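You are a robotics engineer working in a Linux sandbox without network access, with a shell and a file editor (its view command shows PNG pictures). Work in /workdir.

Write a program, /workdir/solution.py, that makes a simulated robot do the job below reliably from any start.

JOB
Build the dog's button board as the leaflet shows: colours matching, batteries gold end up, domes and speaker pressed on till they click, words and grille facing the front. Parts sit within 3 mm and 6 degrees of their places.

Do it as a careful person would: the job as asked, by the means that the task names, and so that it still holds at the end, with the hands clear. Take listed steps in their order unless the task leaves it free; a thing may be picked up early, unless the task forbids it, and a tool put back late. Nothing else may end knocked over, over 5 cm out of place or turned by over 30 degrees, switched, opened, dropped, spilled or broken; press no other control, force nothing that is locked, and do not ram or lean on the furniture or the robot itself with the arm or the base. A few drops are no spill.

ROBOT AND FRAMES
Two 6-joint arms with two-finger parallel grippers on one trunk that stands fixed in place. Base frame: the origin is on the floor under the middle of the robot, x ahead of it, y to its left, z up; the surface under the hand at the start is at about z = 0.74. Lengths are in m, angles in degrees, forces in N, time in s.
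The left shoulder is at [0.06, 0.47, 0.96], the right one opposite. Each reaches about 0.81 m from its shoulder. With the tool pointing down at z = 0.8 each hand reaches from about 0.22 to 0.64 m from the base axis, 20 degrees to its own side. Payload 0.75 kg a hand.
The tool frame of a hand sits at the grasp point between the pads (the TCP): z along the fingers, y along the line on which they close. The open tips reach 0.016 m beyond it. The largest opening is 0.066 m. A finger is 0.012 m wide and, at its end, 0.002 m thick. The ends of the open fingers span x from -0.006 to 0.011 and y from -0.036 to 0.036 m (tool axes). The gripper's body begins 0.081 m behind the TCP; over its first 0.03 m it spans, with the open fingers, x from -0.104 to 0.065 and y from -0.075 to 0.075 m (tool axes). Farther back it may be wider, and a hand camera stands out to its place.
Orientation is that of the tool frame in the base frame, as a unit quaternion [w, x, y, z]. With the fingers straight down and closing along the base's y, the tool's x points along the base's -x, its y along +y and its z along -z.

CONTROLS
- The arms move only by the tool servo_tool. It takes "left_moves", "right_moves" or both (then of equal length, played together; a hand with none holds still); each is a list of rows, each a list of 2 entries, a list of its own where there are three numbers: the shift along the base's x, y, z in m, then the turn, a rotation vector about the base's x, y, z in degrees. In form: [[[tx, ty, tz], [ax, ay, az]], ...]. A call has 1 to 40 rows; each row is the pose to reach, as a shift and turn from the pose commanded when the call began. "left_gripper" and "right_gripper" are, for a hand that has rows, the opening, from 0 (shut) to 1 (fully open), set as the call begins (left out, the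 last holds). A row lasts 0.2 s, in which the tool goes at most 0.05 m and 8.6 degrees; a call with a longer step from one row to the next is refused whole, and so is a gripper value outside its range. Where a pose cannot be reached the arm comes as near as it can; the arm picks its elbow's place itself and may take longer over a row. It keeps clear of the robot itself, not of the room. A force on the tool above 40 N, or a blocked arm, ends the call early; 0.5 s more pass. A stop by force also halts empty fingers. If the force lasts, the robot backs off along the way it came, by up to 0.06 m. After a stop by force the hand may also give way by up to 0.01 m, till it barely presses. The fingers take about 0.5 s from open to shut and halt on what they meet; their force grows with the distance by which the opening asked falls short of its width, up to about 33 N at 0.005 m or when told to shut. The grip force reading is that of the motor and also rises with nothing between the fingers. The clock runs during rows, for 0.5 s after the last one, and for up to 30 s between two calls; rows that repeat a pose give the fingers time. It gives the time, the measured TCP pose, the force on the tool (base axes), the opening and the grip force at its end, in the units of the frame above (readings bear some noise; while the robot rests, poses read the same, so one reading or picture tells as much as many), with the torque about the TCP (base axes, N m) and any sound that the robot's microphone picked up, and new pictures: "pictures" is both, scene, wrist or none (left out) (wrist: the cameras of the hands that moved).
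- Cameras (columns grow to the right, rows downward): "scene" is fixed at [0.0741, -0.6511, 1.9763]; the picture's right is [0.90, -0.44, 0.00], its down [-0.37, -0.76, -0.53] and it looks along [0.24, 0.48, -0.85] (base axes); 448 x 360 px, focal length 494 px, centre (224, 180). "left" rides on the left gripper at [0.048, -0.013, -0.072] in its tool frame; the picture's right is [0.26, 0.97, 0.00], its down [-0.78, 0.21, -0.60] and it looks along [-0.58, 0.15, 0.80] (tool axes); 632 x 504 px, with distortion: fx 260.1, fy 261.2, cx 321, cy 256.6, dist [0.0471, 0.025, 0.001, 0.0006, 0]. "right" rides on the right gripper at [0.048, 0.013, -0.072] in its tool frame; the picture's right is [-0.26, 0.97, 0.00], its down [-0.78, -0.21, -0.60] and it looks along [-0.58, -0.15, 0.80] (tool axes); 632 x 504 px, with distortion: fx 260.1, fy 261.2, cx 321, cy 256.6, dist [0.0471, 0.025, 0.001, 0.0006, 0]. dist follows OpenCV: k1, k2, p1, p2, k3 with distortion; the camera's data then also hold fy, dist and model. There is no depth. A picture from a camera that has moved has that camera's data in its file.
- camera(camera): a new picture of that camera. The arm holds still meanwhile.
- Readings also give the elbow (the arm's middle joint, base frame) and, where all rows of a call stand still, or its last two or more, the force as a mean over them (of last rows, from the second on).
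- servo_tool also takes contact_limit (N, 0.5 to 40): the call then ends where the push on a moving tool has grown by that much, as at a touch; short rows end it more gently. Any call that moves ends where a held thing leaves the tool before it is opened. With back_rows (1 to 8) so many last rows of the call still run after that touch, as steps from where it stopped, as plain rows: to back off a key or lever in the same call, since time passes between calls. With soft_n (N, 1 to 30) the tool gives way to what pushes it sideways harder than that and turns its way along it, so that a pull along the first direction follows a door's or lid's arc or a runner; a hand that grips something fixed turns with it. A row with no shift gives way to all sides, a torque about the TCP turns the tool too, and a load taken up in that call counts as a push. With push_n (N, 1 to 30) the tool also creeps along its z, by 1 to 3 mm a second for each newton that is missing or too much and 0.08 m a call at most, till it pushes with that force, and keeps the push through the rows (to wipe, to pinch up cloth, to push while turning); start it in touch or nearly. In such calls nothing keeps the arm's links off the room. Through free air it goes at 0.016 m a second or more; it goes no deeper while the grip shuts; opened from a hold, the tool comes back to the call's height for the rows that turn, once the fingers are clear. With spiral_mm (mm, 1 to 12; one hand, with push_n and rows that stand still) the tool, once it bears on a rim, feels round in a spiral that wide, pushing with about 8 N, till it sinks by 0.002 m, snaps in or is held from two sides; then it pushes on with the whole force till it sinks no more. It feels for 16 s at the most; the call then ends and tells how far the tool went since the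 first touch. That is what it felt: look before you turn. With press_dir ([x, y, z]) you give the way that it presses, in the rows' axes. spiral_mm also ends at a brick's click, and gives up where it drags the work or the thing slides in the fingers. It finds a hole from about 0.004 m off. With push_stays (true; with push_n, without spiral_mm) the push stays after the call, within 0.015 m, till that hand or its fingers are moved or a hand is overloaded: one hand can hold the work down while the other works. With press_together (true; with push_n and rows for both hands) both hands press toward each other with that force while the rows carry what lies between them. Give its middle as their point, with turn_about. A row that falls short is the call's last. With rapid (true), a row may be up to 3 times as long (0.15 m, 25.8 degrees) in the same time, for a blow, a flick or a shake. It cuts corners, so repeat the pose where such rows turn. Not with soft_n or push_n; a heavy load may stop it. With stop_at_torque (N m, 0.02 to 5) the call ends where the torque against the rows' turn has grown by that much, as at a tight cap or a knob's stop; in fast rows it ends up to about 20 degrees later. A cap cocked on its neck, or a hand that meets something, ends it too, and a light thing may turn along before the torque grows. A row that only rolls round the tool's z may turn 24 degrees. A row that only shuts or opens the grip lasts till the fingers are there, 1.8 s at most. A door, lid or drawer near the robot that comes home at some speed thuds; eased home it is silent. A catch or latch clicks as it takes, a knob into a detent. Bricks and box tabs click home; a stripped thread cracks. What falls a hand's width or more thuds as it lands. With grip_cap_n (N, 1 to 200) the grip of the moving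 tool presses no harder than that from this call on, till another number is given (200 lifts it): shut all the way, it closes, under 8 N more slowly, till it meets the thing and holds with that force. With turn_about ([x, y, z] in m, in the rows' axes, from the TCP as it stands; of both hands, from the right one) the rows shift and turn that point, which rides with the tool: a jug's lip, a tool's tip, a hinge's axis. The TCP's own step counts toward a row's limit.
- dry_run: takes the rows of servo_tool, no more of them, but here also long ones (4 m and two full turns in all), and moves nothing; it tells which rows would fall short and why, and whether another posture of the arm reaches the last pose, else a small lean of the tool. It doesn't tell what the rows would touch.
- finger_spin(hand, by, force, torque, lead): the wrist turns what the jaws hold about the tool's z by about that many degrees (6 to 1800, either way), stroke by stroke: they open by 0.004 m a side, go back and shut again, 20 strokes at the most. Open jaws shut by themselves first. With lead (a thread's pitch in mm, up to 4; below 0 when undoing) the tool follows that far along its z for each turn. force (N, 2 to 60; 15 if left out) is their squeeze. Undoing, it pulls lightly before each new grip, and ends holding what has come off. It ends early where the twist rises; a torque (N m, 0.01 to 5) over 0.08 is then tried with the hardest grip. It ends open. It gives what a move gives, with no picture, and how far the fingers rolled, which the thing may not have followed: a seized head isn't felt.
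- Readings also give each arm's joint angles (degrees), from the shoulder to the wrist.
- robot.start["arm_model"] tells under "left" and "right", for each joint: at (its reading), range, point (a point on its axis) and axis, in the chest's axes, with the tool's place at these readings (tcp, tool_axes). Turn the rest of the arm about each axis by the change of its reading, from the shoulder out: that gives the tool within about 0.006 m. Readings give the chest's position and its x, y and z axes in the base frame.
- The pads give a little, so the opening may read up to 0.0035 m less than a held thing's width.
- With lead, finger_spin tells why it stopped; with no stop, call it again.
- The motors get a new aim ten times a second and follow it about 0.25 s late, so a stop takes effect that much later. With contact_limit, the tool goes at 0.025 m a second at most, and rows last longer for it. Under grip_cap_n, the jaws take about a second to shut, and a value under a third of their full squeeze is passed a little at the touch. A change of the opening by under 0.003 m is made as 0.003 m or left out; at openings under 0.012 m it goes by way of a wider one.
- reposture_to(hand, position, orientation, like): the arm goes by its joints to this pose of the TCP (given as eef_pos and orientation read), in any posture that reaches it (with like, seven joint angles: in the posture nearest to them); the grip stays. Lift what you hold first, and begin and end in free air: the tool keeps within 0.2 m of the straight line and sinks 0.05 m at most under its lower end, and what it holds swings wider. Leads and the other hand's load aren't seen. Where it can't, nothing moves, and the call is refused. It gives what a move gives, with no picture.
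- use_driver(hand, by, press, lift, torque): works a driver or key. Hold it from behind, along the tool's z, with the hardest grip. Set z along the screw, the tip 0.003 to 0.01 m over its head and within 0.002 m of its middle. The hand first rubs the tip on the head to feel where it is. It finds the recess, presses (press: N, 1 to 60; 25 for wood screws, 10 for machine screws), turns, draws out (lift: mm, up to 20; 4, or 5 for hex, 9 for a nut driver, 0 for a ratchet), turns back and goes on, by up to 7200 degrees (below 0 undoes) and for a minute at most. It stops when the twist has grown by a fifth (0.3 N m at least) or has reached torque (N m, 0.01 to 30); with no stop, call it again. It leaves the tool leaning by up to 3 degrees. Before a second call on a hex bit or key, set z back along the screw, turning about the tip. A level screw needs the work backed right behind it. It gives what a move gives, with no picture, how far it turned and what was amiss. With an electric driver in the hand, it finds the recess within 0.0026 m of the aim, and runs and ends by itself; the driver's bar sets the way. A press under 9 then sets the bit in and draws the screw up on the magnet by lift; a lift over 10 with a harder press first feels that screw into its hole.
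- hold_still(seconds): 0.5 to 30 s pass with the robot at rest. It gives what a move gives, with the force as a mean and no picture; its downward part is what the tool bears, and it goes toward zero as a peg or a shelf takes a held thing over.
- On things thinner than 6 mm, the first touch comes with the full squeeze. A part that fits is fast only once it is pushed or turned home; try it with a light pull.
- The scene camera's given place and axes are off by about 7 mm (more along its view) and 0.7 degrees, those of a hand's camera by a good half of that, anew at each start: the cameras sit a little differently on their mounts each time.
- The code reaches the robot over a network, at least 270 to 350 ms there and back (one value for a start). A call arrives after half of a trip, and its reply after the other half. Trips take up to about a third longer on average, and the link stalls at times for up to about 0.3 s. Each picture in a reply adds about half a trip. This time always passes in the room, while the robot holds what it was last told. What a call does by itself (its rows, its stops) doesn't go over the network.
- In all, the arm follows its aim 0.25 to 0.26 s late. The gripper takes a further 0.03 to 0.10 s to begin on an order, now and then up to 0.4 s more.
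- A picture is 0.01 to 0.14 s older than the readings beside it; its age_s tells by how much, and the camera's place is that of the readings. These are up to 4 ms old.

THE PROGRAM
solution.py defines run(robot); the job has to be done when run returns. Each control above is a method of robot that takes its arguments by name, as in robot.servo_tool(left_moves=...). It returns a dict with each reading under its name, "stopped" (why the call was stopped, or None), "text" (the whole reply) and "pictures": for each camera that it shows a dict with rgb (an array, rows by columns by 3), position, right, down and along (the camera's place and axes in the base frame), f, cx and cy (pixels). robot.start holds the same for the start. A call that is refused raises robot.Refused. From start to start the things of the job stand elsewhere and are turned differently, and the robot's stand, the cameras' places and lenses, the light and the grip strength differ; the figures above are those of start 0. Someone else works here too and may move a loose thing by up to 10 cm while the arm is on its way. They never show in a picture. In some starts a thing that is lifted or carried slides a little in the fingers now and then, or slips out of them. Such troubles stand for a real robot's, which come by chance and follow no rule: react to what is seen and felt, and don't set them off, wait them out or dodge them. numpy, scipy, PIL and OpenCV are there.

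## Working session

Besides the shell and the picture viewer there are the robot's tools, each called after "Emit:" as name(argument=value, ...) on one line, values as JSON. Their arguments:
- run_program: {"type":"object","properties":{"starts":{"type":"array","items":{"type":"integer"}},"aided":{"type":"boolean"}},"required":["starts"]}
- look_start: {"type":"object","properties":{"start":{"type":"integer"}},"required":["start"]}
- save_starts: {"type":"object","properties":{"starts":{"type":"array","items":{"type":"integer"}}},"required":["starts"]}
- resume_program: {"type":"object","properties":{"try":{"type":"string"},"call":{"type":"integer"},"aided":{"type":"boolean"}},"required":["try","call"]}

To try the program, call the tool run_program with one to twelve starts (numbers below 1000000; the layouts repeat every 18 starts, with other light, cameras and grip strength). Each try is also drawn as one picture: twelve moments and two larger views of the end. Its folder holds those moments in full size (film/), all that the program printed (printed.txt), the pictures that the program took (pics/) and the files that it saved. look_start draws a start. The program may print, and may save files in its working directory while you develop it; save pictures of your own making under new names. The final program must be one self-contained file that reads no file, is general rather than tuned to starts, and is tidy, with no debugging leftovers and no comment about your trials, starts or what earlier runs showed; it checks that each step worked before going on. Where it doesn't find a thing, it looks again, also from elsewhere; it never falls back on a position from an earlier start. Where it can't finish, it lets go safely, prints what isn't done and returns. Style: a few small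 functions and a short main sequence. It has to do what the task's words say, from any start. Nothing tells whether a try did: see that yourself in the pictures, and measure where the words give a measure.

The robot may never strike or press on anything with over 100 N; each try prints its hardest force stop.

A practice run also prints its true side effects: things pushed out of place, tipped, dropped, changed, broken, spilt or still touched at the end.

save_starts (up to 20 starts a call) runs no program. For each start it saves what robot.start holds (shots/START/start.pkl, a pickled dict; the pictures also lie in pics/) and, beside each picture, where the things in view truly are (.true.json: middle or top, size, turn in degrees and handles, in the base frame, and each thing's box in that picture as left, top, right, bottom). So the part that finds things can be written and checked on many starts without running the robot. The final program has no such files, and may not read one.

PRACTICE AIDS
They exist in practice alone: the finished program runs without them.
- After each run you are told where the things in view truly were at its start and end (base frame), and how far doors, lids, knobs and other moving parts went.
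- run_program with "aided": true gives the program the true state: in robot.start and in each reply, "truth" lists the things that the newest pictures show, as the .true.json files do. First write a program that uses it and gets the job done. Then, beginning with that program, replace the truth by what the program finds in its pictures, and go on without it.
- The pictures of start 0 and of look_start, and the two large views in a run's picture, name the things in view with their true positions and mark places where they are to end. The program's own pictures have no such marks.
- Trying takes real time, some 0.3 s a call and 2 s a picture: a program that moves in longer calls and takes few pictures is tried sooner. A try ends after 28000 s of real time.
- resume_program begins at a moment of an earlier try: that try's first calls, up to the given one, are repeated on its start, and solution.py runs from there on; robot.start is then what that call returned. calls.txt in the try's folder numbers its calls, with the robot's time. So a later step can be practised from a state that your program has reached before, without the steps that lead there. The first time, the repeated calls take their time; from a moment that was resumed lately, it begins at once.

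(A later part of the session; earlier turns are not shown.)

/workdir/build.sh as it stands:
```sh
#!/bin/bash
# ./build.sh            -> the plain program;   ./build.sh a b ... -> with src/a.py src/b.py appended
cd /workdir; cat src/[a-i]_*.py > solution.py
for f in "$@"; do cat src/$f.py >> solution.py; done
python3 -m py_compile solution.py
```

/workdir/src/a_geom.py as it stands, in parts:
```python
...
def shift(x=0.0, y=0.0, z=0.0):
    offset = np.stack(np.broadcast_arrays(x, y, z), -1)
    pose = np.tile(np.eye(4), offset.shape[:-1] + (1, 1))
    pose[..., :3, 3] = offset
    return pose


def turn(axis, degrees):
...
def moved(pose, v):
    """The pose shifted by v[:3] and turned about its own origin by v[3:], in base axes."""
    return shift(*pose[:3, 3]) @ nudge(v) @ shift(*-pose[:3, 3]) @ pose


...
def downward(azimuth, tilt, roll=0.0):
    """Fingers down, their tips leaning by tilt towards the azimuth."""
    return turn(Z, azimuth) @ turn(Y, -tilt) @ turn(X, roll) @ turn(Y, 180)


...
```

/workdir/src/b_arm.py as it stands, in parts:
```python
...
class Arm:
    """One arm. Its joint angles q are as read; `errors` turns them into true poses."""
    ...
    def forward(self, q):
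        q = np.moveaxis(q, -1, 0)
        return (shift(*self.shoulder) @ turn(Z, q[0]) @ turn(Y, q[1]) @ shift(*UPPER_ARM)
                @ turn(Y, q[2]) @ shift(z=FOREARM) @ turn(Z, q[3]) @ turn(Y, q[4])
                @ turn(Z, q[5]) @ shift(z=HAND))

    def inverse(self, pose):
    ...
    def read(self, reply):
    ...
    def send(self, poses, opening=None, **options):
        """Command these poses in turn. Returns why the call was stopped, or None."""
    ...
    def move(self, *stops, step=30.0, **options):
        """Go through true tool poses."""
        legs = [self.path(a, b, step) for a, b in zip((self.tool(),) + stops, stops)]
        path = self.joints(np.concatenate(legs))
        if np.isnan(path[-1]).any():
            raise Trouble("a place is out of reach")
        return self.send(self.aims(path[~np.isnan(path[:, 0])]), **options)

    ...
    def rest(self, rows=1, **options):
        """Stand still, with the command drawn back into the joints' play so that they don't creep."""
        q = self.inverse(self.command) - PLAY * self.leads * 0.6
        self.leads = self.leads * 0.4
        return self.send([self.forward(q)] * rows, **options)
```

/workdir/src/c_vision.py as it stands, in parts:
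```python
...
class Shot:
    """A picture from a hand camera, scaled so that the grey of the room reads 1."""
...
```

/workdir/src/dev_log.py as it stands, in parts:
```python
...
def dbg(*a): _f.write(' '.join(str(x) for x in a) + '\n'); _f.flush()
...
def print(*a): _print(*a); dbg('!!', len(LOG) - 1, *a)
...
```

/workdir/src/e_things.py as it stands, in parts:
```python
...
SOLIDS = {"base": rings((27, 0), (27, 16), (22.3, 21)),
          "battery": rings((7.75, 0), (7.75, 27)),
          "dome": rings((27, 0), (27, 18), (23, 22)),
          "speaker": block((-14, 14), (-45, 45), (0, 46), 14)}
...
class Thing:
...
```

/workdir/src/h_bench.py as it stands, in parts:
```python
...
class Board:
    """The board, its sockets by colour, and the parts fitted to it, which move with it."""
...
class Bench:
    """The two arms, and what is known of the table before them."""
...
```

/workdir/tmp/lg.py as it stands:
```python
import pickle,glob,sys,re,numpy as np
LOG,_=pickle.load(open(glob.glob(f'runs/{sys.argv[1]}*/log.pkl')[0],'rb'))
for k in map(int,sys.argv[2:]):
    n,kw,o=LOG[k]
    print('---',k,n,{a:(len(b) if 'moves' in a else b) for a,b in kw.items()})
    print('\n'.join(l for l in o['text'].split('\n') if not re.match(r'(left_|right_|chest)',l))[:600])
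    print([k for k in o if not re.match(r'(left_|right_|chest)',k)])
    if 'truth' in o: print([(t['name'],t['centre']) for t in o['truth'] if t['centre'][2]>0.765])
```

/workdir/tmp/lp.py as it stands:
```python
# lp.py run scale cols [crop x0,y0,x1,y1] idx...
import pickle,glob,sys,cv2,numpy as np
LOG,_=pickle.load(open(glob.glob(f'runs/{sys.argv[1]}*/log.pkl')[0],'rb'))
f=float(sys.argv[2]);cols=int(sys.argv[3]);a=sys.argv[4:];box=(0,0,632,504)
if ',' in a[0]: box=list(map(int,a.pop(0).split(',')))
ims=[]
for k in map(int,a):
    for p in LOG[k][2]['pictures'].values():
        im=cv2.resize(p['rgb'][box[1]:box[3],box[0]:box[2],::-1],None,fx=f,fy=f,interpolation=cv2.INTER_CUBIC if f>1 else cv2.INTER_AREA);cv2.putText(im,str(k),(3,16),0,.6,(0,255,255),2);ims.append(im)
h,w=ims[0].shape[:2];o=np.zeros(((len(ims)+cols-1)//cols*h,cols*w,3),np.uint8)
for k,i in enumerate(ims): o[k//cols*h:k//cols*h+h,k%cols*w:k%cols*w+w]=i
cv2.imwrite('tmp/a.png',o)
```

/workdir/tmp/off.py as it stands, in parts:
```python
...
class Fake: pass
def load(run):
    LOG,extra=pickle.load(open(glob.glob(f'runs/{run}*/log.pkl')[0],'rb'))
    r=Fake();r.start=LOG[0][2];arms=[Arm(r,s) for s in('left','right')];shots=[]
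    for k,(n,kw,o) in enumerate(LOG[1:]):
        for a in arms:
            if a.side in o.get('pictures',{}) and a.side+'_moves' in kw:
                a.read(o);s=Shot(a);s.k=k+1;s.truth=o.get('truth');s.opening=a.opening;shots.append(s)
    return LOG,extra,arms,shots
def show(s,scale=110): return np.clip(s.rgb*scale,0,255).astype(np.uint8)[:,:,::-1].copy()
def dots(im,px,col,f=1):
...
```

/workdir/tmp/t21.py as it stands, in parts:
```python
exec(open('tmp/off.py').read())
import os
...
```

Emit:
run_program(starts=[7,1], aided=true)

```text
start 7: the program ran to its end; ended at 1882 s after 913 calls; force stops 0; side effects: none; picture: runs/012_start7/film.png
truly, at the start (base frame, m): button board middle [0.52, 0.14, 0.749], turned -90.0 degrees; red button base middle [0.565, 0.33, 0.75], turned -47.0 degrees; short battery middle [0.347, 0.183, 0.757], turned -24.0 degrees; yellow button base middle [0.546, 0.431, 0.75], turned -88.0 degrees; short battery middle [0.391, 0.084, 0.753], turned -166.0 degrees; blue button base middle [0.703, 0.424, 0.75], turned -151.0 degrees; short battery middle [0.372, 0.322, 0.753], turned 6.0 degrees; green button base middle [0.357, 0.38, 0.75], turned -111.0 degrees; short battery middle [0.393, 0.153, 0.748], turned 87.0 degrees; orange button base middle [0.385, 0.48, 0.75], turned -173.0 degrees; short battery middle [0.321, 0.09, 0.753], turned 179.0 degrees; purple button base middle [0.456, 0.324, 0.75], turned -33.0 degrees; short battery middle [0.306, 0.014, 0.753], turned 6.0 degrees; red dome middle [0.424, -0.134, 0.751], turned -63.0 degrees; yellow dome middle [0.616, -0.143, 0.751], turned -133.0 degrees; blue dome middle [0.415, -0.053, 0.751], turned -89.0 degrees
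truly, at the end (base frame, m): button board middle [0.505, 0.156, 0.749], turned -92.0 degrees; red button base middle [0.565, 0.33, 0.75], turned -47.0 degrees; short battery middle [0.341, 0.183, 0.757], turned -23.0 degrees; yellow button base middle [0.546, 0.431, 0.75], turned -88.0 degrees; short battery middle [0.387, 0.085, 0.754], turned -165.0 degrees; blue button base middle [0.524, 0.071, 0.767], turned -163.0 degrees; short battery middle [0.372, 0.322, 0.753], turned 6.0 degrees; green button base middle [0.357, 0.38, 0.75], turned -111.0 degrees; short battery middle [0.385, 0.156, 0.748], turned 91.0 degrees; orange button base middle [0.385, 0.48, 0.75], turned -173.0 degrees; short battery middle [0.321, 0.09, 0.753], turned 179.0 degrees; purple button base middle [0.456, 0.324, 0.75], turned -33.0 degrees; short battery middle [0.306, 0.014, 0.753], turned 6.0 degrees; red dome middle [0.424, -0.134, 0.751], turned -63.0 degrees; yellow dome middle [0.616, -0.143, 0.751], turned -133.0 degrees; blue dome middle [0.415, -0.053, 0.751], turned -89.0 degrees
the blue base is not where it was put
the blue base is not where it was put
the blue base is not where it was put
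the blue base is not where it was put
the blue base is not where it was put
the blue base is not where it was put
the blue base is not where it was put
the blue base is not where it was put
the blue base is not where it was put
the blue base is not where it was put
the blue base is not where it was put
the blue base is not where it was put
the blue base is not where it was put
the blue base is not where it was put
the blue base is not where it was put
the blue base is not where it was put
the blue base is not where it was put
the blue base is not where it was put
the blue base is not where it was put
the blue base is not where it was put
the blue base is not where it was put
the blue base is not where it was put
Not done: not every base could be fitted
fitted [0, 0, 0, 0] calls 914

start 1: the program ran to its end; ended at 811 s after 406 calls; force stops 0; side effects: none; picture: runs/012_start1/film.png
truly, at the start (base frame, m): button board middle [0.499, 0.133, 0.749], turned -90.0 degrees; red button base middle [0.59, 0.305, 0.75], turned -83.0 degrees; short battery middle [0.343, 0.296, 0.753], turned 146.0 degrees; yellow button base middle [0.462, 0.328, 0.75], turned 111.0 degrees; short battery middle [0.308, 0.132, 0.753], turned 49.0 degrees; blue button base middle [0.588, 0.39, 0.75], turned 15.0 degrees; short battery middle [0.35, 0.351, 0.753], turned 110.0 degrees; green button base middle [0.489, 0.445, 0.75], turned 135.0 degrees; short battery middle [0.31, -0.016, 0.753], turned 26.0 degrees; orange button base middle [0.579, 0.48, 0.75], turned -161.0 degrees; short battery middle [0.329, -0.166, 0.753], turned 156.0 degrees; purple button base middle [0.379, 0.443, 0.75], turned -1.0 degrees; short battery middle [0.323,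 0.093, 0.753], turned 145.0 degrees; red dome middle [0.431, -0.131, 0.751], turned -79.0 degrees; yellow dome middle [0.605, -0.167, 0.751], turned -88.0 degrees; blue dome middle [0.428, -0.047, 0.751], turned -88.0 degrees
truly, at the end (base frame, m): button board middle [0.469, 0.149, 0.749], turned -93.0 degrees; red button base middle [0.491, 0.226, 0.761], turned -45.0 degrees; short battery middle [0.482, 0.071, 0.768], turned 130.0 degrees; yellow button base middle [0.487, 0.148, 0.761], turned 87.0 degrees; short battery middle [0.491, 0.226, 0.768], turned 68.0 degrees; blue button base middle [0.482, 0.071, 0.761], turned -15.0 degrees; short battery middle [0.488, 0.148, 0.768], turned 96.0 degrees; green button base middle [0.413, 0.231, 0.761], turned 98.0 degrees; short battery middle [0.408, 0.152, 0.768], turned -15.0 degrees; orange button base middle [0.408, 0.152, 0.761], turned -165.0 degrees; purple button base middle [0.404, 0.074, 0.761], turned -37.0 degrees; short battery middle [0.413, 0.231, 0.768], turned 167.0 degrees; red dome middle [0.431, -0.131, 0.751], turned -79.0 degrees; yellow dome middle [0.605, -0.167, 0.751], turned -88.0 degrees; blue dome middle [0.428, -0.047, 0.751], turned -88.0 degrees; green dome middle [0.521, -0.133, 0.751], turned -55.0 degrees
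the blue base is not where it was put
Not done: not every battery could be fitted
fitted [6, 4, 0, 0] calls 407
```

```bash
cd /workdir; ls runs | tail -3; cut -c1-190 runs/012_start7/dbg.txt | head -75
```

```text
011_start7
012_start1
012_start7
  update 74 34 [6, 6, 6, 1] [('gold battery', array([392. , 150.9, 747.7]), np.float64(0.0))] cpu 38
## 74 blue base left (701,422) az-30 t25 J3 52 -> (535,61) az-40 t25 J3 65 FINAL 2.3 lean 0.0 cpu 42
    fit 77 blue base [96.] [-0.1  0.2  0.   0.   0.   0. ]
    creep 78 [-1.9  0.7 -1.1  0.1  0.5  0.2] F [-6.2  0.8  2.3] open 66.0  12
    creep 79 [-0.2  0.2  0.8 -0.1  0.   0.3] F [-9.8  0.4  1.5] open 66.0  12
    creep 80 [ 1.9 -0.3  3.6 -0.1 -0.7  0.3] F [-6.   0.2  2.8] open 66.0  12
    fit 83 blue base [88.] [ 1.3  0.1  1.5 -0.8 -1.9 -0. ]
    fit 85 board [100.] [-0.1  0.   0.3  0.   0.   0.2]
    fit 85 blue base [70.] [-0.  0. -0. -0. -0.  0.]
    fit 85 blue base [84.] [-0.5  0.2 -0.5  0.5  0.7 -0. ]
    creep 86 [-0.3  0.  -0.8  0.   0.1  0. ] F [ 1.1 -1.   1.7] open 52.0  
    creep 87 [-0.2  0.3 -0.8  0.  -0.   0. ] F [ 2.2 -2.7  2.5] open 52.0  
    creep 88 [ 0.1  0.3  0.1 -0.1 -0.1  0. ] F [-0.9  1.7  2.5] open 52.0  
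    creep 89 [ 1.1 -0.2  0.  -0.1 -0.2  0. ] F [-0.5  1.1  1.9] open 52.0  
    creep 90 [ 0.3 -0.1 -1.4 -0.1 -0.1  0. ] F [ 0.3 -0.2 -0.2] open 52.0  
    creep 91 [-1.1  0.9  9.   0.3  0.5  0.1] F [-3.   1.8 -0.8] open 52.0 STOP 4
    SPIRAL 92 10 went [-0.9  1.  -7.8 -0.9 -0.8 -0.4] in tool [4.4 0.2 6.6] Frad [-6.7  0.1  0.4] dt 8.3 ): it sank and bears again, or is held from two side
    push 94 8 went [-0.3 -0.  -0.3 -0.3 -0.5  0.2] in tool [ 0.3 -0.2  0.2] Frad [ 4.5  0.4 10.6] dt 2.9 
    fit 100 board [] [0. 0. 0. 0. 0. 0.]
    fit 100 blue base [94.] [-2.7  1.8  0.7 -0.5  0.3 -0. ]
    verify 100 [-2.7  1.8  0.7 -0.5  0.3 -0. ] true [536.  64. 761.] [-163.0] board [518. 141. 749.] [-90.0]
   => fitted False clicked False
## 100 blue base left (534,62) az-40 t15 J3 50 -> (537,60) az-40 t15 J3 48 FINAL 1.9 lean 0.0 cpu 42
    fit 102 blue base [79.] [ 0.2 -0.1  0.   0.   0.   0. ]
    creep 103 [-1.6  1.  -1.5  0.3  0.3 -0.4] F [-7.   4.6  1.3] open 66.0  12
    creep 104 [ 0.4  1.  -1.2  0.3  0.1  0.1] F [-8.   6.7  2.7] open 66.0  12
    creep 105 [ 3.  -1.2  3.3 -0.4 -0.6  0.1] F [ 2.3 -2.1  2.8] open 66.0  12
    fit 108 blue base [76.] [ 0.5  0.1 -0.5 -1.  -1.6  0. ]
    fit 110 board [100.] [-1.7  1.7  0.2  0.   0.  -0.3]
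    fit 110 blue base [67.] [ 0.  0. -0. -0.  0. -0.]
    fit 110 blue base [81.] [-0.2  0.3  0.1 -0.3  0.   0. ]
    creep 111 [-0.3  1.  -2.2  0.1  0.1  0.1] F [ 8.  -6.9  0. ] open 52.0  
    creep 112 [ 0.4  0.3  1.9 -0.2 -0.3 -0.1] F [-1.2  1.3  1.5] open 52.0  
    creep 113 [ 1.1 -0.5  0.6 -0.1 -0.2 -0.1] F [-10.7  10.6   0.3] open 52.0  
    creep 114 [-0.8  0.5  0.3  0.1  0.1 -0.1] F [ 3.4 -2.2  1.8] open 52.0  
    creep 115 [-0.3  0.1 -1.7  0.1  0.2 -0.1] F [-9.9  7.8  1.7] open 52.0  
    creep 116 [ 0.  -0.2  9.7 -0.1  0.  -0.1] F [-7.8  6.8  0.4] open 52.0 STOP 4
    SPIRAL 117 10 went [-3.4  3.  -8.3 -2.3 -2.7 -0.3] in tool [6.4 0.1 7. ] Frad [-8.8  0.4 -0.9] dt 10.1 ): it sank and bears again, or is held from two side
    push 119 8 went [-0.2 -0.2 -0.1 -0.4 -0.7  0.1] in tool [ 0.  -0.3  0.1] Frad [ 5.9  1.3 11. ] dt 2.9 
    fit 125 board [] [0. 0. 0. 0. 0. 0.]
    fit 125 blue base [98.] [-2.6  1.5  0.9  0.  -0.1 -0. ]
    verify 125 [-2.6  1.5  0.9  0.  -0.1 -0. ] true [534.  65. 761.] [-164.0] board [517. 143. 749.] [-91.0]
   => fitted False clicked False
## 125 blue base left (532,63) az-40 t15 J3 51 -> (534,61) az-40 t15 J3 49 FINAL 1.9 lean 0.0 cpu 43
    fit 127 blue base [75.] [ 0.3 -0.2  0.   0.   0.   0. ]
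    creep 128 [-0.5  1.4 -1.5  0.3  0.3 -0. ] F [-3.6  2.3  2.9] open 66.0  12
    creep 129 [ 2.4 -1.1  2.1 -0.4 -0.8  0. ] F [ 2.8 -1.4  2.6] open 66.0  12
    creep 130 [-1.7  0.6 -2.2  0.1  0.5  0. ] F [-4.2  3.7  1.7] open 66.0  12
    fit 133 blue base [68.] [ 0.5 -0.3 -0.  -1.4 -0.8  0. ]
    fit 135 board [100.] [-2.5  2.3  0.1  0.   0.  -1. ]
    fit 135 blue base [50.] [ 0.  0. -0. -0. -0. -0.]
    fit 135 blue base [] [ 0.1  0.3 -0.7 -0.1 -0.1  0. ]
    creep 136 [ 0.6 -0.8  1.   0.1  0.1  0.3] F [ 9.2 -8.8 -0.8] open 52.0  
    creep 137 [-1.3  0.  -2.  -0.3 -0.1 -0.2] F [-0.5  1.5  2.1] open 52.0  
    creep 138 [-0.2  0.9 -0.8  0.   0.2  0. ] F [-9.8  8.4 -0.1] open 52.0  
    creep 139 [ 2.1 -0.6  2.5 -0.2 -0.4 -0.1] F [-1.9  1.8  0.9] open 52.0  
    creep 140 [ 0.9  1.  -1.1  0.2 -0.1 -0.1] F [ 1.7 -1.9  2.3] open 52.0  
    creep 141 [-0.8  0.8 -2.7  0.2  0.2 -0.1] F [ 6.7 -5.1 -1. ] open 52.0  
    creep 142 [-0.9  0.1  8.8 -0.1  0.2  0. ] F [-6.4  5.5 -3.4] open 52.0 STOP 4
    SPIRAL 143 10 went [-13.9   9.8  -5.8  -2.8  -1.4  -2.3] in tool [17.8 -1.8  1.9] Frad [20.1  3.9  7.3] dt 17.5 
    push 145 8 went [-0.2  0.2 -0.1 -0.6 -0.6  0. ] in tool [ 0.3 -0.   0. ] Frad [ 8.5  1.5 11.6] dt 2.9 
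    fit 151 board [0.] [0. 0. 0. 0. 0. 0.]
    fit 151 blue base [0.] [0. 0. 0. 0. 0. 0.]
!! 151 the blue base is not where it was put
  update 162 4 [6, 6, 6, 1] [('blue base', array([517.9,  71.7, 761.4]), np.float64(1.0)), ('gold battery', array([385.4, 152.9, 747.7]), np.float64(0.0))] cpu 45
## 162 blue base left (516,73) az-40 t18 J3 65 -> (531,63) az-41 t15 J3 52 FINAL 1.9 lean 0.0 cpu 46
    fit 164 blue base [81.] [ 0.2 -0.1  0.   0.   0.   0. ]
    creep 165 [ 0.7 -1.2  4.6 -0.4 -0.4  0.1] F [ 2.6 -0.5  3.5] open 66.0  12
    creep 166 [-1.8  1.1 -1.6  0.2  0.4  0.2] F [-0.4  0.3  3. ] open 66.0  12
    creep 167 [-0.6  0.5 -1.2  0.4  0.1 -0.1] F [-5.1  3.5  1.2] open 66.0  12
    fit 170 blue base [70.] [-0.5  0.9  0.7  0.2  1.4  0. ]
    fit 172 board [0.] [-1.9  1.6 -0.1  0.   0.   0.2]
    fit 172 blue base [] [0. 0. 0. 0. 0. 0.]
    fit 172 blue base [] [0. 0. 0. 0. 0. 0.]
    creep 173 [-0.2  1.4 -1.   0.3  0.2  0.2] F [-9.1  8.6  1. ] open 52.2  
```

```bash
cd /workdir; grep -v 'creep\|fit ' runs/012_start1/dbg.txt | cut -c1-200
```

```text
  update 74 34 [6, 6, 6, 1] [] cpu 38
## 74 orange base left (584,478) az-40 t-15 J3 55 -> (445,131) az-40 t-15 J3 54 FINAL 2.0 lean 0.0 cpu 42
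    SPIRAL 93 10 went [-1.9  2.7 -9.5 -1.4 -1.5 -0.2] in tool [ 0.7  0.8 10. ] Frad [ 6.5  0.  11.3] dt 17.9 
    push 95 8 went [-0.3  0.2  0.1 -0.3 -0.1  0. ] in tool [ 0.4 -0.  -0. ] Frad [ 6.5 -1.9  8.1] dt 2.9 
    verify 101 [-0.4  0.6  1.2 -0.3 -1.   0. ] true [437. 136. 761.] [-164.0] board [498. 135. 749.] [-91.0]
   => fitted True clicked False
## 101 blue base left (588,392) az-10 t15 J3 86 -> (516,59) az-40 t15 J3 56 FINAL 1.9 lean 0.0 cpu 42
    SPIRAL 118 10 went [ -1.6   2.5 -14.   -1.1  -0.7  -0.6] in tool [ 6.   0.9 13. ] Frad [-2.3 -0.2  4. ] dt 9.7 ): it sank and bears again, or is held from two side
    push 120 8 went [ 0.1 -0.   0.2 -0.3  0.  -0.1] in tool [-0.1  0.1 -0.2] Frad [-1.1 -1.   8.9] dt 2.8 
    verify 126 [-1.4  1.9  0.9 -0.2  1.1  0. ] true [515.  58. 761.] [-13.0] board [497. 136. 749.] [-90.0]
   => fitted False clicked False
## 126 blue base left (516,61) az-40 t14 J3 55 -> (517,59) az-40 t15 J3 55 FINAL 1.9 lean 0.0 cpu 43
    SPIRAL 144 10 went [-11.9   9.1 -10.1  -2.   -1.9  -1.8] in tool [16.3 -0.5  7.8] Frad [ 9.2  2.2 16.1] dt 18.3 
    push 146 8 went [-0.1  0.1  0.1 -0.4 -0.5  0.1] in tool [ 0.1 -0.  -0.1] Frad [ 5.2 -0.3 11.8] dt 2.9 
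!! 152 the blue base is not where it was put
  update 163 4 [6, 6, 6, 1] [('blue base', array([507.4,  65. , 761.7]), np.float64(1.0))] cpu 45
## 163 red base left (591,304) az-70 t0 J3 59 -> (514,220) az-31 t0 J3 74 FINAL 1.8 lean 0.0 cpu 45
    push 179 8 went [-0.6  0.4 -0.3 -0.7 -1.3 -0. ] in tool [0.7 0.  0.3] Frad [ 7.7  1.3 11.6] dt 2.9 
    verify 185 [-0.1  0.   1.3  0.2  0.7 -0. ] true [510. 220. 761.] [-43.0] board [490. 142. 749.] [-92.0]
   => fitted True clicked False
## 185 blue base left (507,65) az-40 t13 J3 58 -> (508,65) az-41 t10 J3 52 FINAL 1.8 lean 0.0 cpu 46
   => fitted True clicked False
## 185 green base left (492,446) az0 t0 J3 101 -> (435,221) az-41 t0 J3 96 FINAL 1.7 lean 0.0 cpu 46
    push 201 8 went [-0.1  0.3 -0.  -0.7 -1.   0.1] in tool [0.3 0.2 0. ] Frad [ 5.1 -0.3 10.9] dt 2.9 
    verify 207 [ 0.  -0.2  1.1 -0.   0.3  0. ] true [432. 222. 761.] [94.0] board [490. 142. 749.] [-92.0]
   => fitted True clicked False
## 207 purple base left (382,443) az-10 t0 J3 127 -> (430,65) az-52 t0 J3 62 FINAL 1.7 lean 0.0 cpu 46
    SPIRAL 224 10 went [-10.4   7.1  -9.5  -1.8  -1.8  -0.8] in tool [12.1 -3.6  9.6] Frad [ 4.7 -1.1  2.7] dt 18.2 ): it sank and bears again, or is held from two side
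    push 226 8 went [ 0.2 -0.2 -0.1 -0.4 -0.2 -0. ] in tool [-0.3  0.   0.1] Frad [ 5.1  0.1 11.3] dt 2.8 
    verify 232 [-1.1  0.4  1.2  0.4  0.3  0. ] true [418.  71. 761.] [-41.0] board [483. 145. 749.] [-93.0]
   => fitted True clicked False
## 232 yellow base left (466,328) az-20 t0 J3 101 -> (505,144) az-43 t0 J3 61 FINAL 1.7 lean 0.0 cpu 47
    SPIRAL 250 10 went [-2.3  2.5 -6.1 -2.1 -1.5 -0. ] in tool [3.3 0.2 6.2] Frad [-2.7  0.4  3.5] dt 10.3 ): it sank and bears again, or is held from two side
    push 252 8 went [-0.1  0.1 -0.  -0.8 -0.8 -0. ] in tool [ 0.1 -0.   0. ] Frad [10.1 -1.1 10.7] dt 2.8 
    verify 258 [-0.3  1.   1.   0.5  0.9 -0. ] true [499. 147. 761.] [87.0] board [481. 148. 749.] [-93.0]
   => fitted True clicked False
## 258 gold battery right (331,-167) az50 t20 J3 123 -> (418,72) az57 t20 J3 44 FINAL 2.4 lean 0.0 cpu 50
    SPIRAL 277 10 went [ -4.9  -5.9 -13.1   3.1  -2.2  -0.9] in tool [11.9  1.3  9.4] Frad [-14.9  -6.   17.1] dt 19.3 
    push 279 12 went [-0.7 -2.   0.1  2.7 -1.1  0.3] in tool [ 1.8 -0.5 -0.9] Frad [12.1  0.3 12.1] dt 2.9 
    verify 285 [-0.1 -0.2 -2.2 -1.2  1.   0. ] true [413.  68. 768.] [165.0] board [478. 143. 749.] [-93.0]
   => fitted True clicked False
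## 285 gold battery left (315,-16) az-10 t0 J3 62 -> (421,146) az-43 t0 J3 85 FINAL 1.8 lean 0.0 cpu 52
    SPIRAL 304 10 went [-12.    9.3 -17.8  -2.6  -2.6   0.2] in tool [16.4 -1.9 16.5] Frad [-3.3  1.2 -1.1] dt 15.8 ): it sank and bears again, or is held from two side
    push 306 12 went [-0.3  0.8 -0.3 -2.5 -2.2  0.4] in tool [0.8 0.3 0.3] Frad [13.5 -0.7 12.5] dt 2.8 
    verify 312 [-1.   0.5 -1.9  2.3  1.9 -0. ] true [408. 152. 768.] [-15.0] board [469. 149. 749.] [-93.0]
   => fitted True clicked False
## 312 gold battery left (326,92) az-60 t0 J3 92 -> (416,230) az-33 t0 J3 101 FINAL 1.7 lean 0.0 cpu 53
    SPIRAL 329 10 went [-4.9  3.6 -6.8 -1.6 -2.  -0.8] in tool [6.6 0.2 6.4] Frad [-1.2  0.5  2.9] dt 3.9 ): it sank and bears again, or is held from two side
    push 331 12 went [-1.3  0.8 -5.4 -0.7 -1.2 -0.4] in tool [ 2.1 -0.2  5.2] Frad [10.2  0.4  6.5] dt 2.8 
    verify 337 [-0.4  0.4 -1.4  0.6  1.8  0. ] true [413. 231. 768.] [167.0] board [469. 149. 749.] [-93.0]
   => fitted True clicked False
## 337 gold battery left (312,131) az-50 t0 J3 103 -> (494,226) az-33 t0 J3 81 FINAL 1.7 lean 0.0 cpu 54
    push 355 12 went [ -4.3   2.3 -12.1  -1.1  -2.8  -0. ] in tool [ 5.7 -0.4 11.8] Frad [15.6  1.4 10.9] dt 2.8 
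    verify 361 [-0.  -0.3 -3.2  0.   1.3 -0. ] true [491. 226. 768.] [68.0] board [469. 149. 749.] [-93.0]
   => fitted False clicked False
## 361 gold battery left (354,351) az-20 t0 J3 129 -> (490,148) az-33 t0 J3 67 FINAL 1.7 lean 0.0 cpu 57
    push 377 12 went [ 0.7 -0.4 -1.6 -0.7 -1.3 -0. ] in tool [-0.7 -0.   1.7] Frad [ 7.8  0.2 15.1] dt 2.8 
    verify 383 [-0.4  0.5 -2.2  1.4  3.1  0. ] true [488. 148. 768.] [96.0] board [469. 149. 749.] [-93.0]
   => fitted True clicked False
## 383 gold battery left (346,296) az-30 t5 J3 129 -> (486,70) az-43 t5 J3 53 FINAL 1.7 lean 0.0 cpu 60
    push 399 12 went [ -1.9   1.8 -10.2  -2.1  -2.4  -0.1] in tool [ 3.7 -0.   9.9] Frad [17.  -0.6 10.5] dt 2.8 
    verify 405 [-0.4  0.2 -2.7  0.9  2.9 -0. ] true [482.  71. 768.] [130.0] board [469. 149. 749.] [-93.0]
   => fitted False clicked False
!! 405 Not done: not every battery could be fitted
```

```bash
cd /workdir; python3 - <<'E'
s=open('tmp/off.py').read()
a=s.index('def load(run)');b=s.index('def show')
s=s[:a]+'''Arm.rest=lambda *a,**k:None
def readlog(run):
    LOG,extra=pickle.load(open(glob.glob(f'runs/{run}/log.pkl')[0],'rb'));return LOG,extra
def shot_at(LOG,arms,k):
    n,kw,o=LOG[k];o=dict(o);o['pictures']={c:{**p,'rgb':p['rgb'] if p['rgb'].ndim==3 else cv2.imdecode(p['rgb'],1)} for c,p in o['pictures'].items()}
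    a=[a for a in arms if a.side+'_moves' in kw][0];a.read(o);s=Shot(a);s.k=k;s.truth=o.get('truth');s.opening=a.opening;return s
def load(run):
    LOG,extra=readlog(run)
    r=Fake();r.start=LOG[0][2];arms=[Arm(r,s) for s in('left','right')]
    return LOG,extra,arms,[shot_at(LOG,arms,k) for k in range(1,len(LOG)) if LOG[k][2].get('pictures')]
def bench_at(run,k):
    LOG,extra=readlog(run);st=[s for s in extra['states'] if s['k']<=k][-1]
    b=Bench.__new__(Bench);b.arms=[Arm.__new__(Arm) for a in st['arms']]
    for a,d in zip(b.arms,st['arms']): a.__dict__=d
    b.things=[Thing(**t) for t in st['things']];b.board=Board(st['board'],st['sockets']);b.leaflet=st['leaflet'];b.heights=extra['heights'];b.bare=extra['bare']
    b.board.parts=sorted([t for t in b.things if t.fitted],key=lambda t:list(SOLIDS).index(t.kind));b.busy=set()
    return LOG,b
def commands(LOG,arms):
    cmd={'left':None,'right':None}
    for k,(n,kw,o) in enumerate(LOG[1:],1):
        if n=='reposture_to':
            P=shift(*1000*np.array(kw['position']));P[:3,:3]=Rotation.from_quat(np.roll(kw['orientation'],-1)).as_matrix();cmd[kw['hand']]=P
        for a in arms:
            if a.side+'_moves' in kw or kw.get('hand')==a.side:
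                if n=='servo_tool':
                    if o['stopped'] or 'push_n' in kw: cmd[a.side]=None
                    if cmd[a.side] is not None:
                        r=kw[a.side+'_moves'][-1];cmd[a.side]=moved(cmd[a.side],np.r_[np.array(r[0])*1000,r[1]])
                q0=a.q;a.read(o);yield k,n,kw,o,a,cmd[a.side],q0
'''+s[b:]
open('tmp/off.py','w').write(s)
s=open('tmp/lp.py').read().replace("im=cv2.resize(p['rgb'][","rgb=p['rgb'] if p['rgb'].ndim==3 else cv2.imdecode(p['rgb'],1)\n        im=cv2.resize(rgb[").replace("{sys.argv[1]}*/","{sys.argv[1]}/");open('tmp/lp.py','w').write(s)
s=open('tmp/lg.py').read().replace("{sys.argv[1]}*/","{sys.argv[1]}/");open('tmp/lg.py','w').write(s)
E
cat > tmp/t22.py <<'E'
exec(open('tmp/off.py').read())
LOG,_=readlog('012_start1');r=Fake();r.start=LOG[0][2];arms=[Arm(r,s) for s in('left','right')]
np.set_printoptions(precision=2,formatter={'float':lambda v:f'{v:6.2f}'})
last=None
for k,n,kw,o,a,cmd,q0 in commands(LOG,arms):
    if cmd is None: continue
    qc=a.inverse(cmd)
    if 163<k<202 and last is not None:
        print(k,n[:3],len(kw.get(a.side+'_moves',[])),'dcmd',(qc-last)[[0,1,2,4]],'dq',(a.q-q0)[[0,1,2,4]],'cmd-q',(qc-a.q),'F',turn(Z,-a.q[0])[:3,:3]@a.force)
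    last=qc
E
python3 tmp/t22.py
```

```text
164 ser 8 dcmd [ 19.83  -1.18  17.07 -15.22] dq [ 19.77  -2.32  17.90 -15.78] cmd-q [  0.18  -0.54   0.16  -0.03  -0.33  -0.28] F [ -0.10  -0.03   2.70]
165 ser 1 dcmd [ -0.07  -0.60  -0.04   0.09] dq [ -0.02   0.03   0.05   0.00] cmd-q [  0.13  -1.17   0.08  -0.12  -0.24   0.10] F [  4.97   0.21   1.10]
166 ser 3 dcmd [  0.19   1.85   0.98  -2.34] dq [  0.17   0.85   1.23  -2.41] cmd-q [  0.15  -0.17  -0.17  -0.15  -0.18   0.18] F [  2.29   0.72   2.70]
167 ser 3 dcmd [ -0.09   1.67  -0.58  -1.45] dq [  0.01   1.61   0.14  -1.61] cmd-q [  0.05  -0.11  -0.89  -0.02  -0.02   0.08] F [ -7.61   0.55   1.90]
168 ser 3 dcmd [ -0.09   1.42  -0.38  -1.37] dq [  0.01   1.45  -0.80  -1.27] cmd-q [ -0.05  -0.15  -0.47   0.12  -0.12  -0.03] F [ -3.91   0.45   3.20]
169 ser 4 dcmd [ -0.02  -0.60   0.18   0.09] dq [ -0.03   0.03  -0.02  -0.16] cmd-q [ -0.04  -0.78  -0.28   0.04   0.12   0.03] F [  0.70   0.11   3.90]
170 ser 3 dcmd [ -0.04  -4.21  -0.39   3.58] dq [ -0.01  -1.91  -0.16   3.16] cmd-q [ -0.07  -3.08  -0.50   0.04   0.55   0.03] F [  7.27  -0.44  -3.70]
171 ser 1 dcmd [  0.01   0.60  -0.03  -0.09] dq [ -0.02  -0.27   0.23   0.04] cmd-q [ -0.04  -2.21  -0.77   0.05   0.42   0.05] F [  5.54   0.38  -1.40]
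172 ser 8 dcmd [-11.87 -12.21  18.79  -9.08] dq [-11.80 -11.31  17.58  -7.98] cmd-q [ -0.11  -3.10   0.44   0.26  -0.68  -0.37] F [ 10.06   1.28  -2.00]
173 ser 1 dcmd [  0.07   0.60  -0.18   0.09] dq [ -0.00  -0.01   0.18  -0.29] cmd-q [ -0.04  -2.49   0.08   0.17  -0.30  -0.29] F [ 10.02   0.11  -2.30]
174 ser 1 dcmd [  0.02   1.73   0.57  -1.88] dq [ -0.05  -0.10   0.60  -1.65] cmd-q [  0.04  -0.67   0.05   0.17  -0.54  -0.14] F [  0.99  -0.13   1.70]
175 ser 2 dcmd [  0.12   1.20   0.03  -1.16] dq [  0.02   0.70   0.05  -1.21] cmd-q [  0.14  -0.17   0.03   0.07  -0.48   0.21] F [  2.24   0.91   3.60]
176 ser 2 dcmd [  0.10   1.00   0.10  -0.56] dq [  0.05   1.05   0.13  -0.71] cmd-q [  0.19  -0.22   0.01  -0.02  -0.34   0.42] F [  0.43   0.47   2.20]
177 ser 1 dcmd [  0.01   0.36   0.06  -0.35] dq [  0.06   0.36   0.13  -0.63] cmd-q [  0.15  -0.22  -0.07  -0.01  -0.06   0.47] F [  1.81  -0.37   2.60]
180 rep 0 dcmd [ -0.09  -0.41   2.16  -2.91] dq [ -0.00  -0.06   0.07  -0.01] cmd-q [  0.11  -0.16  -0.14   0.02  -0.04   0.47] F [ -6.90  -0.77   3.90]
181 rep 0 dcmd [ -0.00  -0.06   0.07  -0.01] dq [  0.01   0.04  -0.06   0.02] cmd-q [  0.10  -0.26  -0.01   0.04  -0.08   0.23] F [  5.73  -1.03   9.60]
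182 ser 3 dcmd [ -0.02  -0.60  -0.18   0.09] dq [ -0.01   0.08   0.02   0.26] cmd-q [  0.09  -0.94  -0.20  -0.01  -0.24   0.06] F [  0.34   0.42   0.50]
183 ser 5 dcmd [ -0.03  -5.67  -1.83   6.25] dq [  0.01  -3.91  -1.08   5.58] cmd-q [  0.04  -2.70  -0.95   0.01   0.43   0.19] F [ -1.49  -0.61  -4.00]
184 ser 2 dcmd [  0.00   0.60   0.18  -0.09] dq [ -0.03  -0.19  -0.01   0.06] cmd-q [  0.07  -1.91  -0.77   0.11   0.28   0.24] F [  0.83  -0.45  -3.00]
185 ser 1 dcmd [  0.00   0.24   0.07  -0.04] dq [  0.02  -0.01  -0.06   0.07] cmd-q [  0.05  -1.66  -0.63   0.12   0.17   0.09] F [ -2.07   0.22  -2.10]
186 ser 8 dcmd [ 25.95 -11.06  23.13  -8.88] dq [ 25.55 -10.34  22.71  -8.77] cmd-q [  0.46  -2.39  -0.22  -0.40   0.06   0.33] F [  8.31   0.03  -3.00]
187 ser 1 dcmd [ -0.07   0.60  -0.18   0.09] dq [  0.21  -0.05   0.05  -0.01] cmd-q [  0.17  -1.73  -0.45  -0.05   0.16   0.11] F [  3.07   0.59  -2.50]
188 ser 3 dcmd [  0.25   3.07   0.16  -2.41] dq [  0.26   1.41   0.14  -1.66] cmd-q [  0.16  -0.07  -0.43  -0.07  -0.58   0.06] F [ -5.09  -0.38   2.40]
189 ser 3 dcmd [ -0.15   2.00   0.23  -2.63] dq [  0.02   2.02  -0.04  -2.78] cmd-q [ -0.01  -0.09  -0.16  -0.16  -0.44   0.13] F [ -0.24   0.79   2.50]
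190 ser 3 dcmd [ -0.18   1.78   0.32  -1.77] dq [ -0.15   1.62   0.17  -1.67] cmd-q [ -0.04   0.06  -0.00  -0.27  -0.54   0.47] F [  1.44  -0.62   2.30]
191 ser 4 dcmd [  0.02  -0.60  -0.18   0.09] dq [ -0.02  -0.08   0.21  -0.49] cmd-q [ -0.01  -0.46  -0.40  -0.08   0.03   0.35] F [  3.97  -1.07   5.90]
192 ser 3 dcmd [  0.04  -5.17  -0.83   4.39] dq [ -0.01  -3.28  -0.37   4.10] cmd-q [  0.05  -2.35  -0.86  -0.02   0.32   0.29] F [ -0.60   0.06  -4.90]
193 ser 1 dcmd [ -0.02   0.60   0.18  -0.09] dq [  0.03  -0.05  -0.12   0.17] cmd-q [ -0.00  -1.70  -0.56   0.13   0.06   0.11] F [  0.29   0.12  -2.30]
194 ser 9 dcmd [-30.68   2.13  -6.02   6.16] dq [-30.44   0.50  -5.34   5.72] cmd-q [ -0.24  -0.07  -1.24   0.13   0.50   0.19] F [ -8.71   0.07   0.40]
195 ser 1 dcmd [  0.07  -0.60   0.18  -0.09] dq [ -0.07   0.03  -0.10   0.10] cmd-q [ -0.10  -0.70  -0.96  -0.07   0.31   0.13] F [ -1.91  -0.20  -0.10]
196 ser 2 dcmd [ -0.06   1.87  -0.49  -1.72] dq [ -0.18   1.33  -0.74  -0.81] cmd-q [  0.03  -0.16  -0.71  -0.30  -0.60   0.71] F [ -7.91   0.81   1.80]
197 ser 2 dcmd [  0.28   0.84   1.24  -1.81] dq [  0.14   0.88   0.35  -1.98] cmd-q [  0.16  -0.21   0.18  -0.33  -0.43   0.34] F [  2.64  -0.16   2.50]
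198 ser 2 dcmd [  0.02   0.54   0.40  -0.52] dq [ -0.00   0.47   0.35  -0.58] cmd-q [  0.19  -0.15   0.22  -0.32  -0.38   0.07] F [  2.22   0.28   2.20]
199 ser 1 dcmd [  0.03   0.53   0.12  -0.49] dq [  0.02   0.47   0.31  -0.67] cmd-q [  0.20  -0.09   0.04  -0.32  -0.19  -0.04] F [  3.08  -0.46   3.20]
```

```bash
cd /workdir; cat > src/x4.py <<'E'
def _run(robot):
    b=Bench(robot);a=b.arms[0]
    for x,y,az,tilt in ((420,200,-35,0),(500,70,-42,15),(470,130,-10,30)):
        P=shift(x,y,880)@downward(az,tilt)
        a.trim=np.zeros(6);a.move(shift(z=40)@P);a.move(P);a.rest(3)
        qc=a.inverse(a.command)
        for j,steps in ((4,[.2]*5+[-.2]*7+[.5,.5,-.5,-.5]),(0,[.1]*5+[-.1]*7),(3,[.3]*4+[-.3]*5),(2,[.2]*7+[-.2]*11),(1,[.2]*10)):
            dbg('joint',j+1,x,y)
            for s in steps:
                qc=qc+s*np.eye(6)[j];q0=a.q
                a.send([a.forward(qc)]*3);q1=a.q
                a.send([a.forward(qc)]*3)
                dbg(f'{s:5.2f}','dq',' '.join(f'{v:5.2f}' for v in a.q-q0),'late',f'{(a.q-q1)[j]:5.2f}','c-q',' '.join(f'{v:5.2f}' for v in qc-a.q))
    b.things=[];b.board=Board(np.eye(4),{})
E
./build.sh dev_log x4
```

```text
(no output)
```

Emit:
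run_program(starts=[1], aided=true)

```text
start 1: the program ran to its end; ended at 590 s after 401 calls; force stops 0; side effects: none; picture: runs/013_start1/film.png
truly, at the start (base frame, m): button board middle [0.499, 0.133, 0.749], turned -90.0 degrees; red button base middle [0.59, 0.305, 0.75], turned -83.0 degrees; short battery middle [0.343, 0.296, 0.753], turned 146.0 degrees; yellow button base middle [0.462, 0.328, 0.75], turned 111.0 degrees; short battery middle [0.308, 0.132, 0.753], turned 49.0 degrees; blue button base middle [0.588, 0.39, 0.75], turned 15.0 degrees; short battery middle [0.35, 0.351, 0.753], turned 110.0 degrees; green button base middle [0.489, 0.445, 0.75], turned 135.0 degrees; short battery middle [0.31, -0.016, 0.753], turned 26.0 degrees; orange button base middle [0.579, 0.48, 0.75], turned -161.0 degrees; short battery middle [0.329, -0.166, 0.753], turned 156.0 degrees; purple button base middle [0.379, 0.443, 0.75], turned -1.0 degrees; short battery middle [0.323, 0.093, 0.753], turned 145.0 degrees; red dome middle [0.431, -0.131, 0.751], turned -79.0 degrees; yellow dome middle [0.605, -0.167, 0.751], turned -88.0 degrees; blue dome middle [0.428, -0.047, 0.751], turned -88.0 degrees
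truly, at the end (base frame, m): button board middle [0.499, 0.133, 0.749], turned -90.0 degrees; red button base middle [0.59, 0.305, 0.75], turned -83.0 degrees; short battery middle [0.343, 0.296, 0.753], turned 146.0 degrees; yellow button base middle [0.462, 0.328, 0.75], turned 111.0 degrees; short battery middle [0.308, 0.132, 0.753], turned 49.0 degrees; blue button base middle [0.588, 0.39, 0.75], turned 15.0 degrees; short battery middle [0.35, 0.351, 0.753], turned 110.0 degrees; green button base middle [0.489, 0.445, 0.75], turned 135.0 degrees; short battery middle [0.31, -0.016, 0.753], turned 26.0 degrees; orange button base middle [0.579, 0.48, 0.75], turned -161.0 degrees; short battery middle [0.329, -0.166, 0.753], turned 156.0 degrees; purple button base middle [0.379, 0.443, 0.75], turned -1.0 degrees; short battery middle [0.323, 0.093, 0.753], turned 145.0 degrees; red dome middle [0.431, -0.131, 0.751], turned -79.0 degrees; yellow dome middle [0.605, -0.167, 0.751], turned -88.0 degrees; blue dome middle [0.428, -0.047, 0.751], turned -88.0 degrees
fitted [0, 0, 0, 0] calls 402
```

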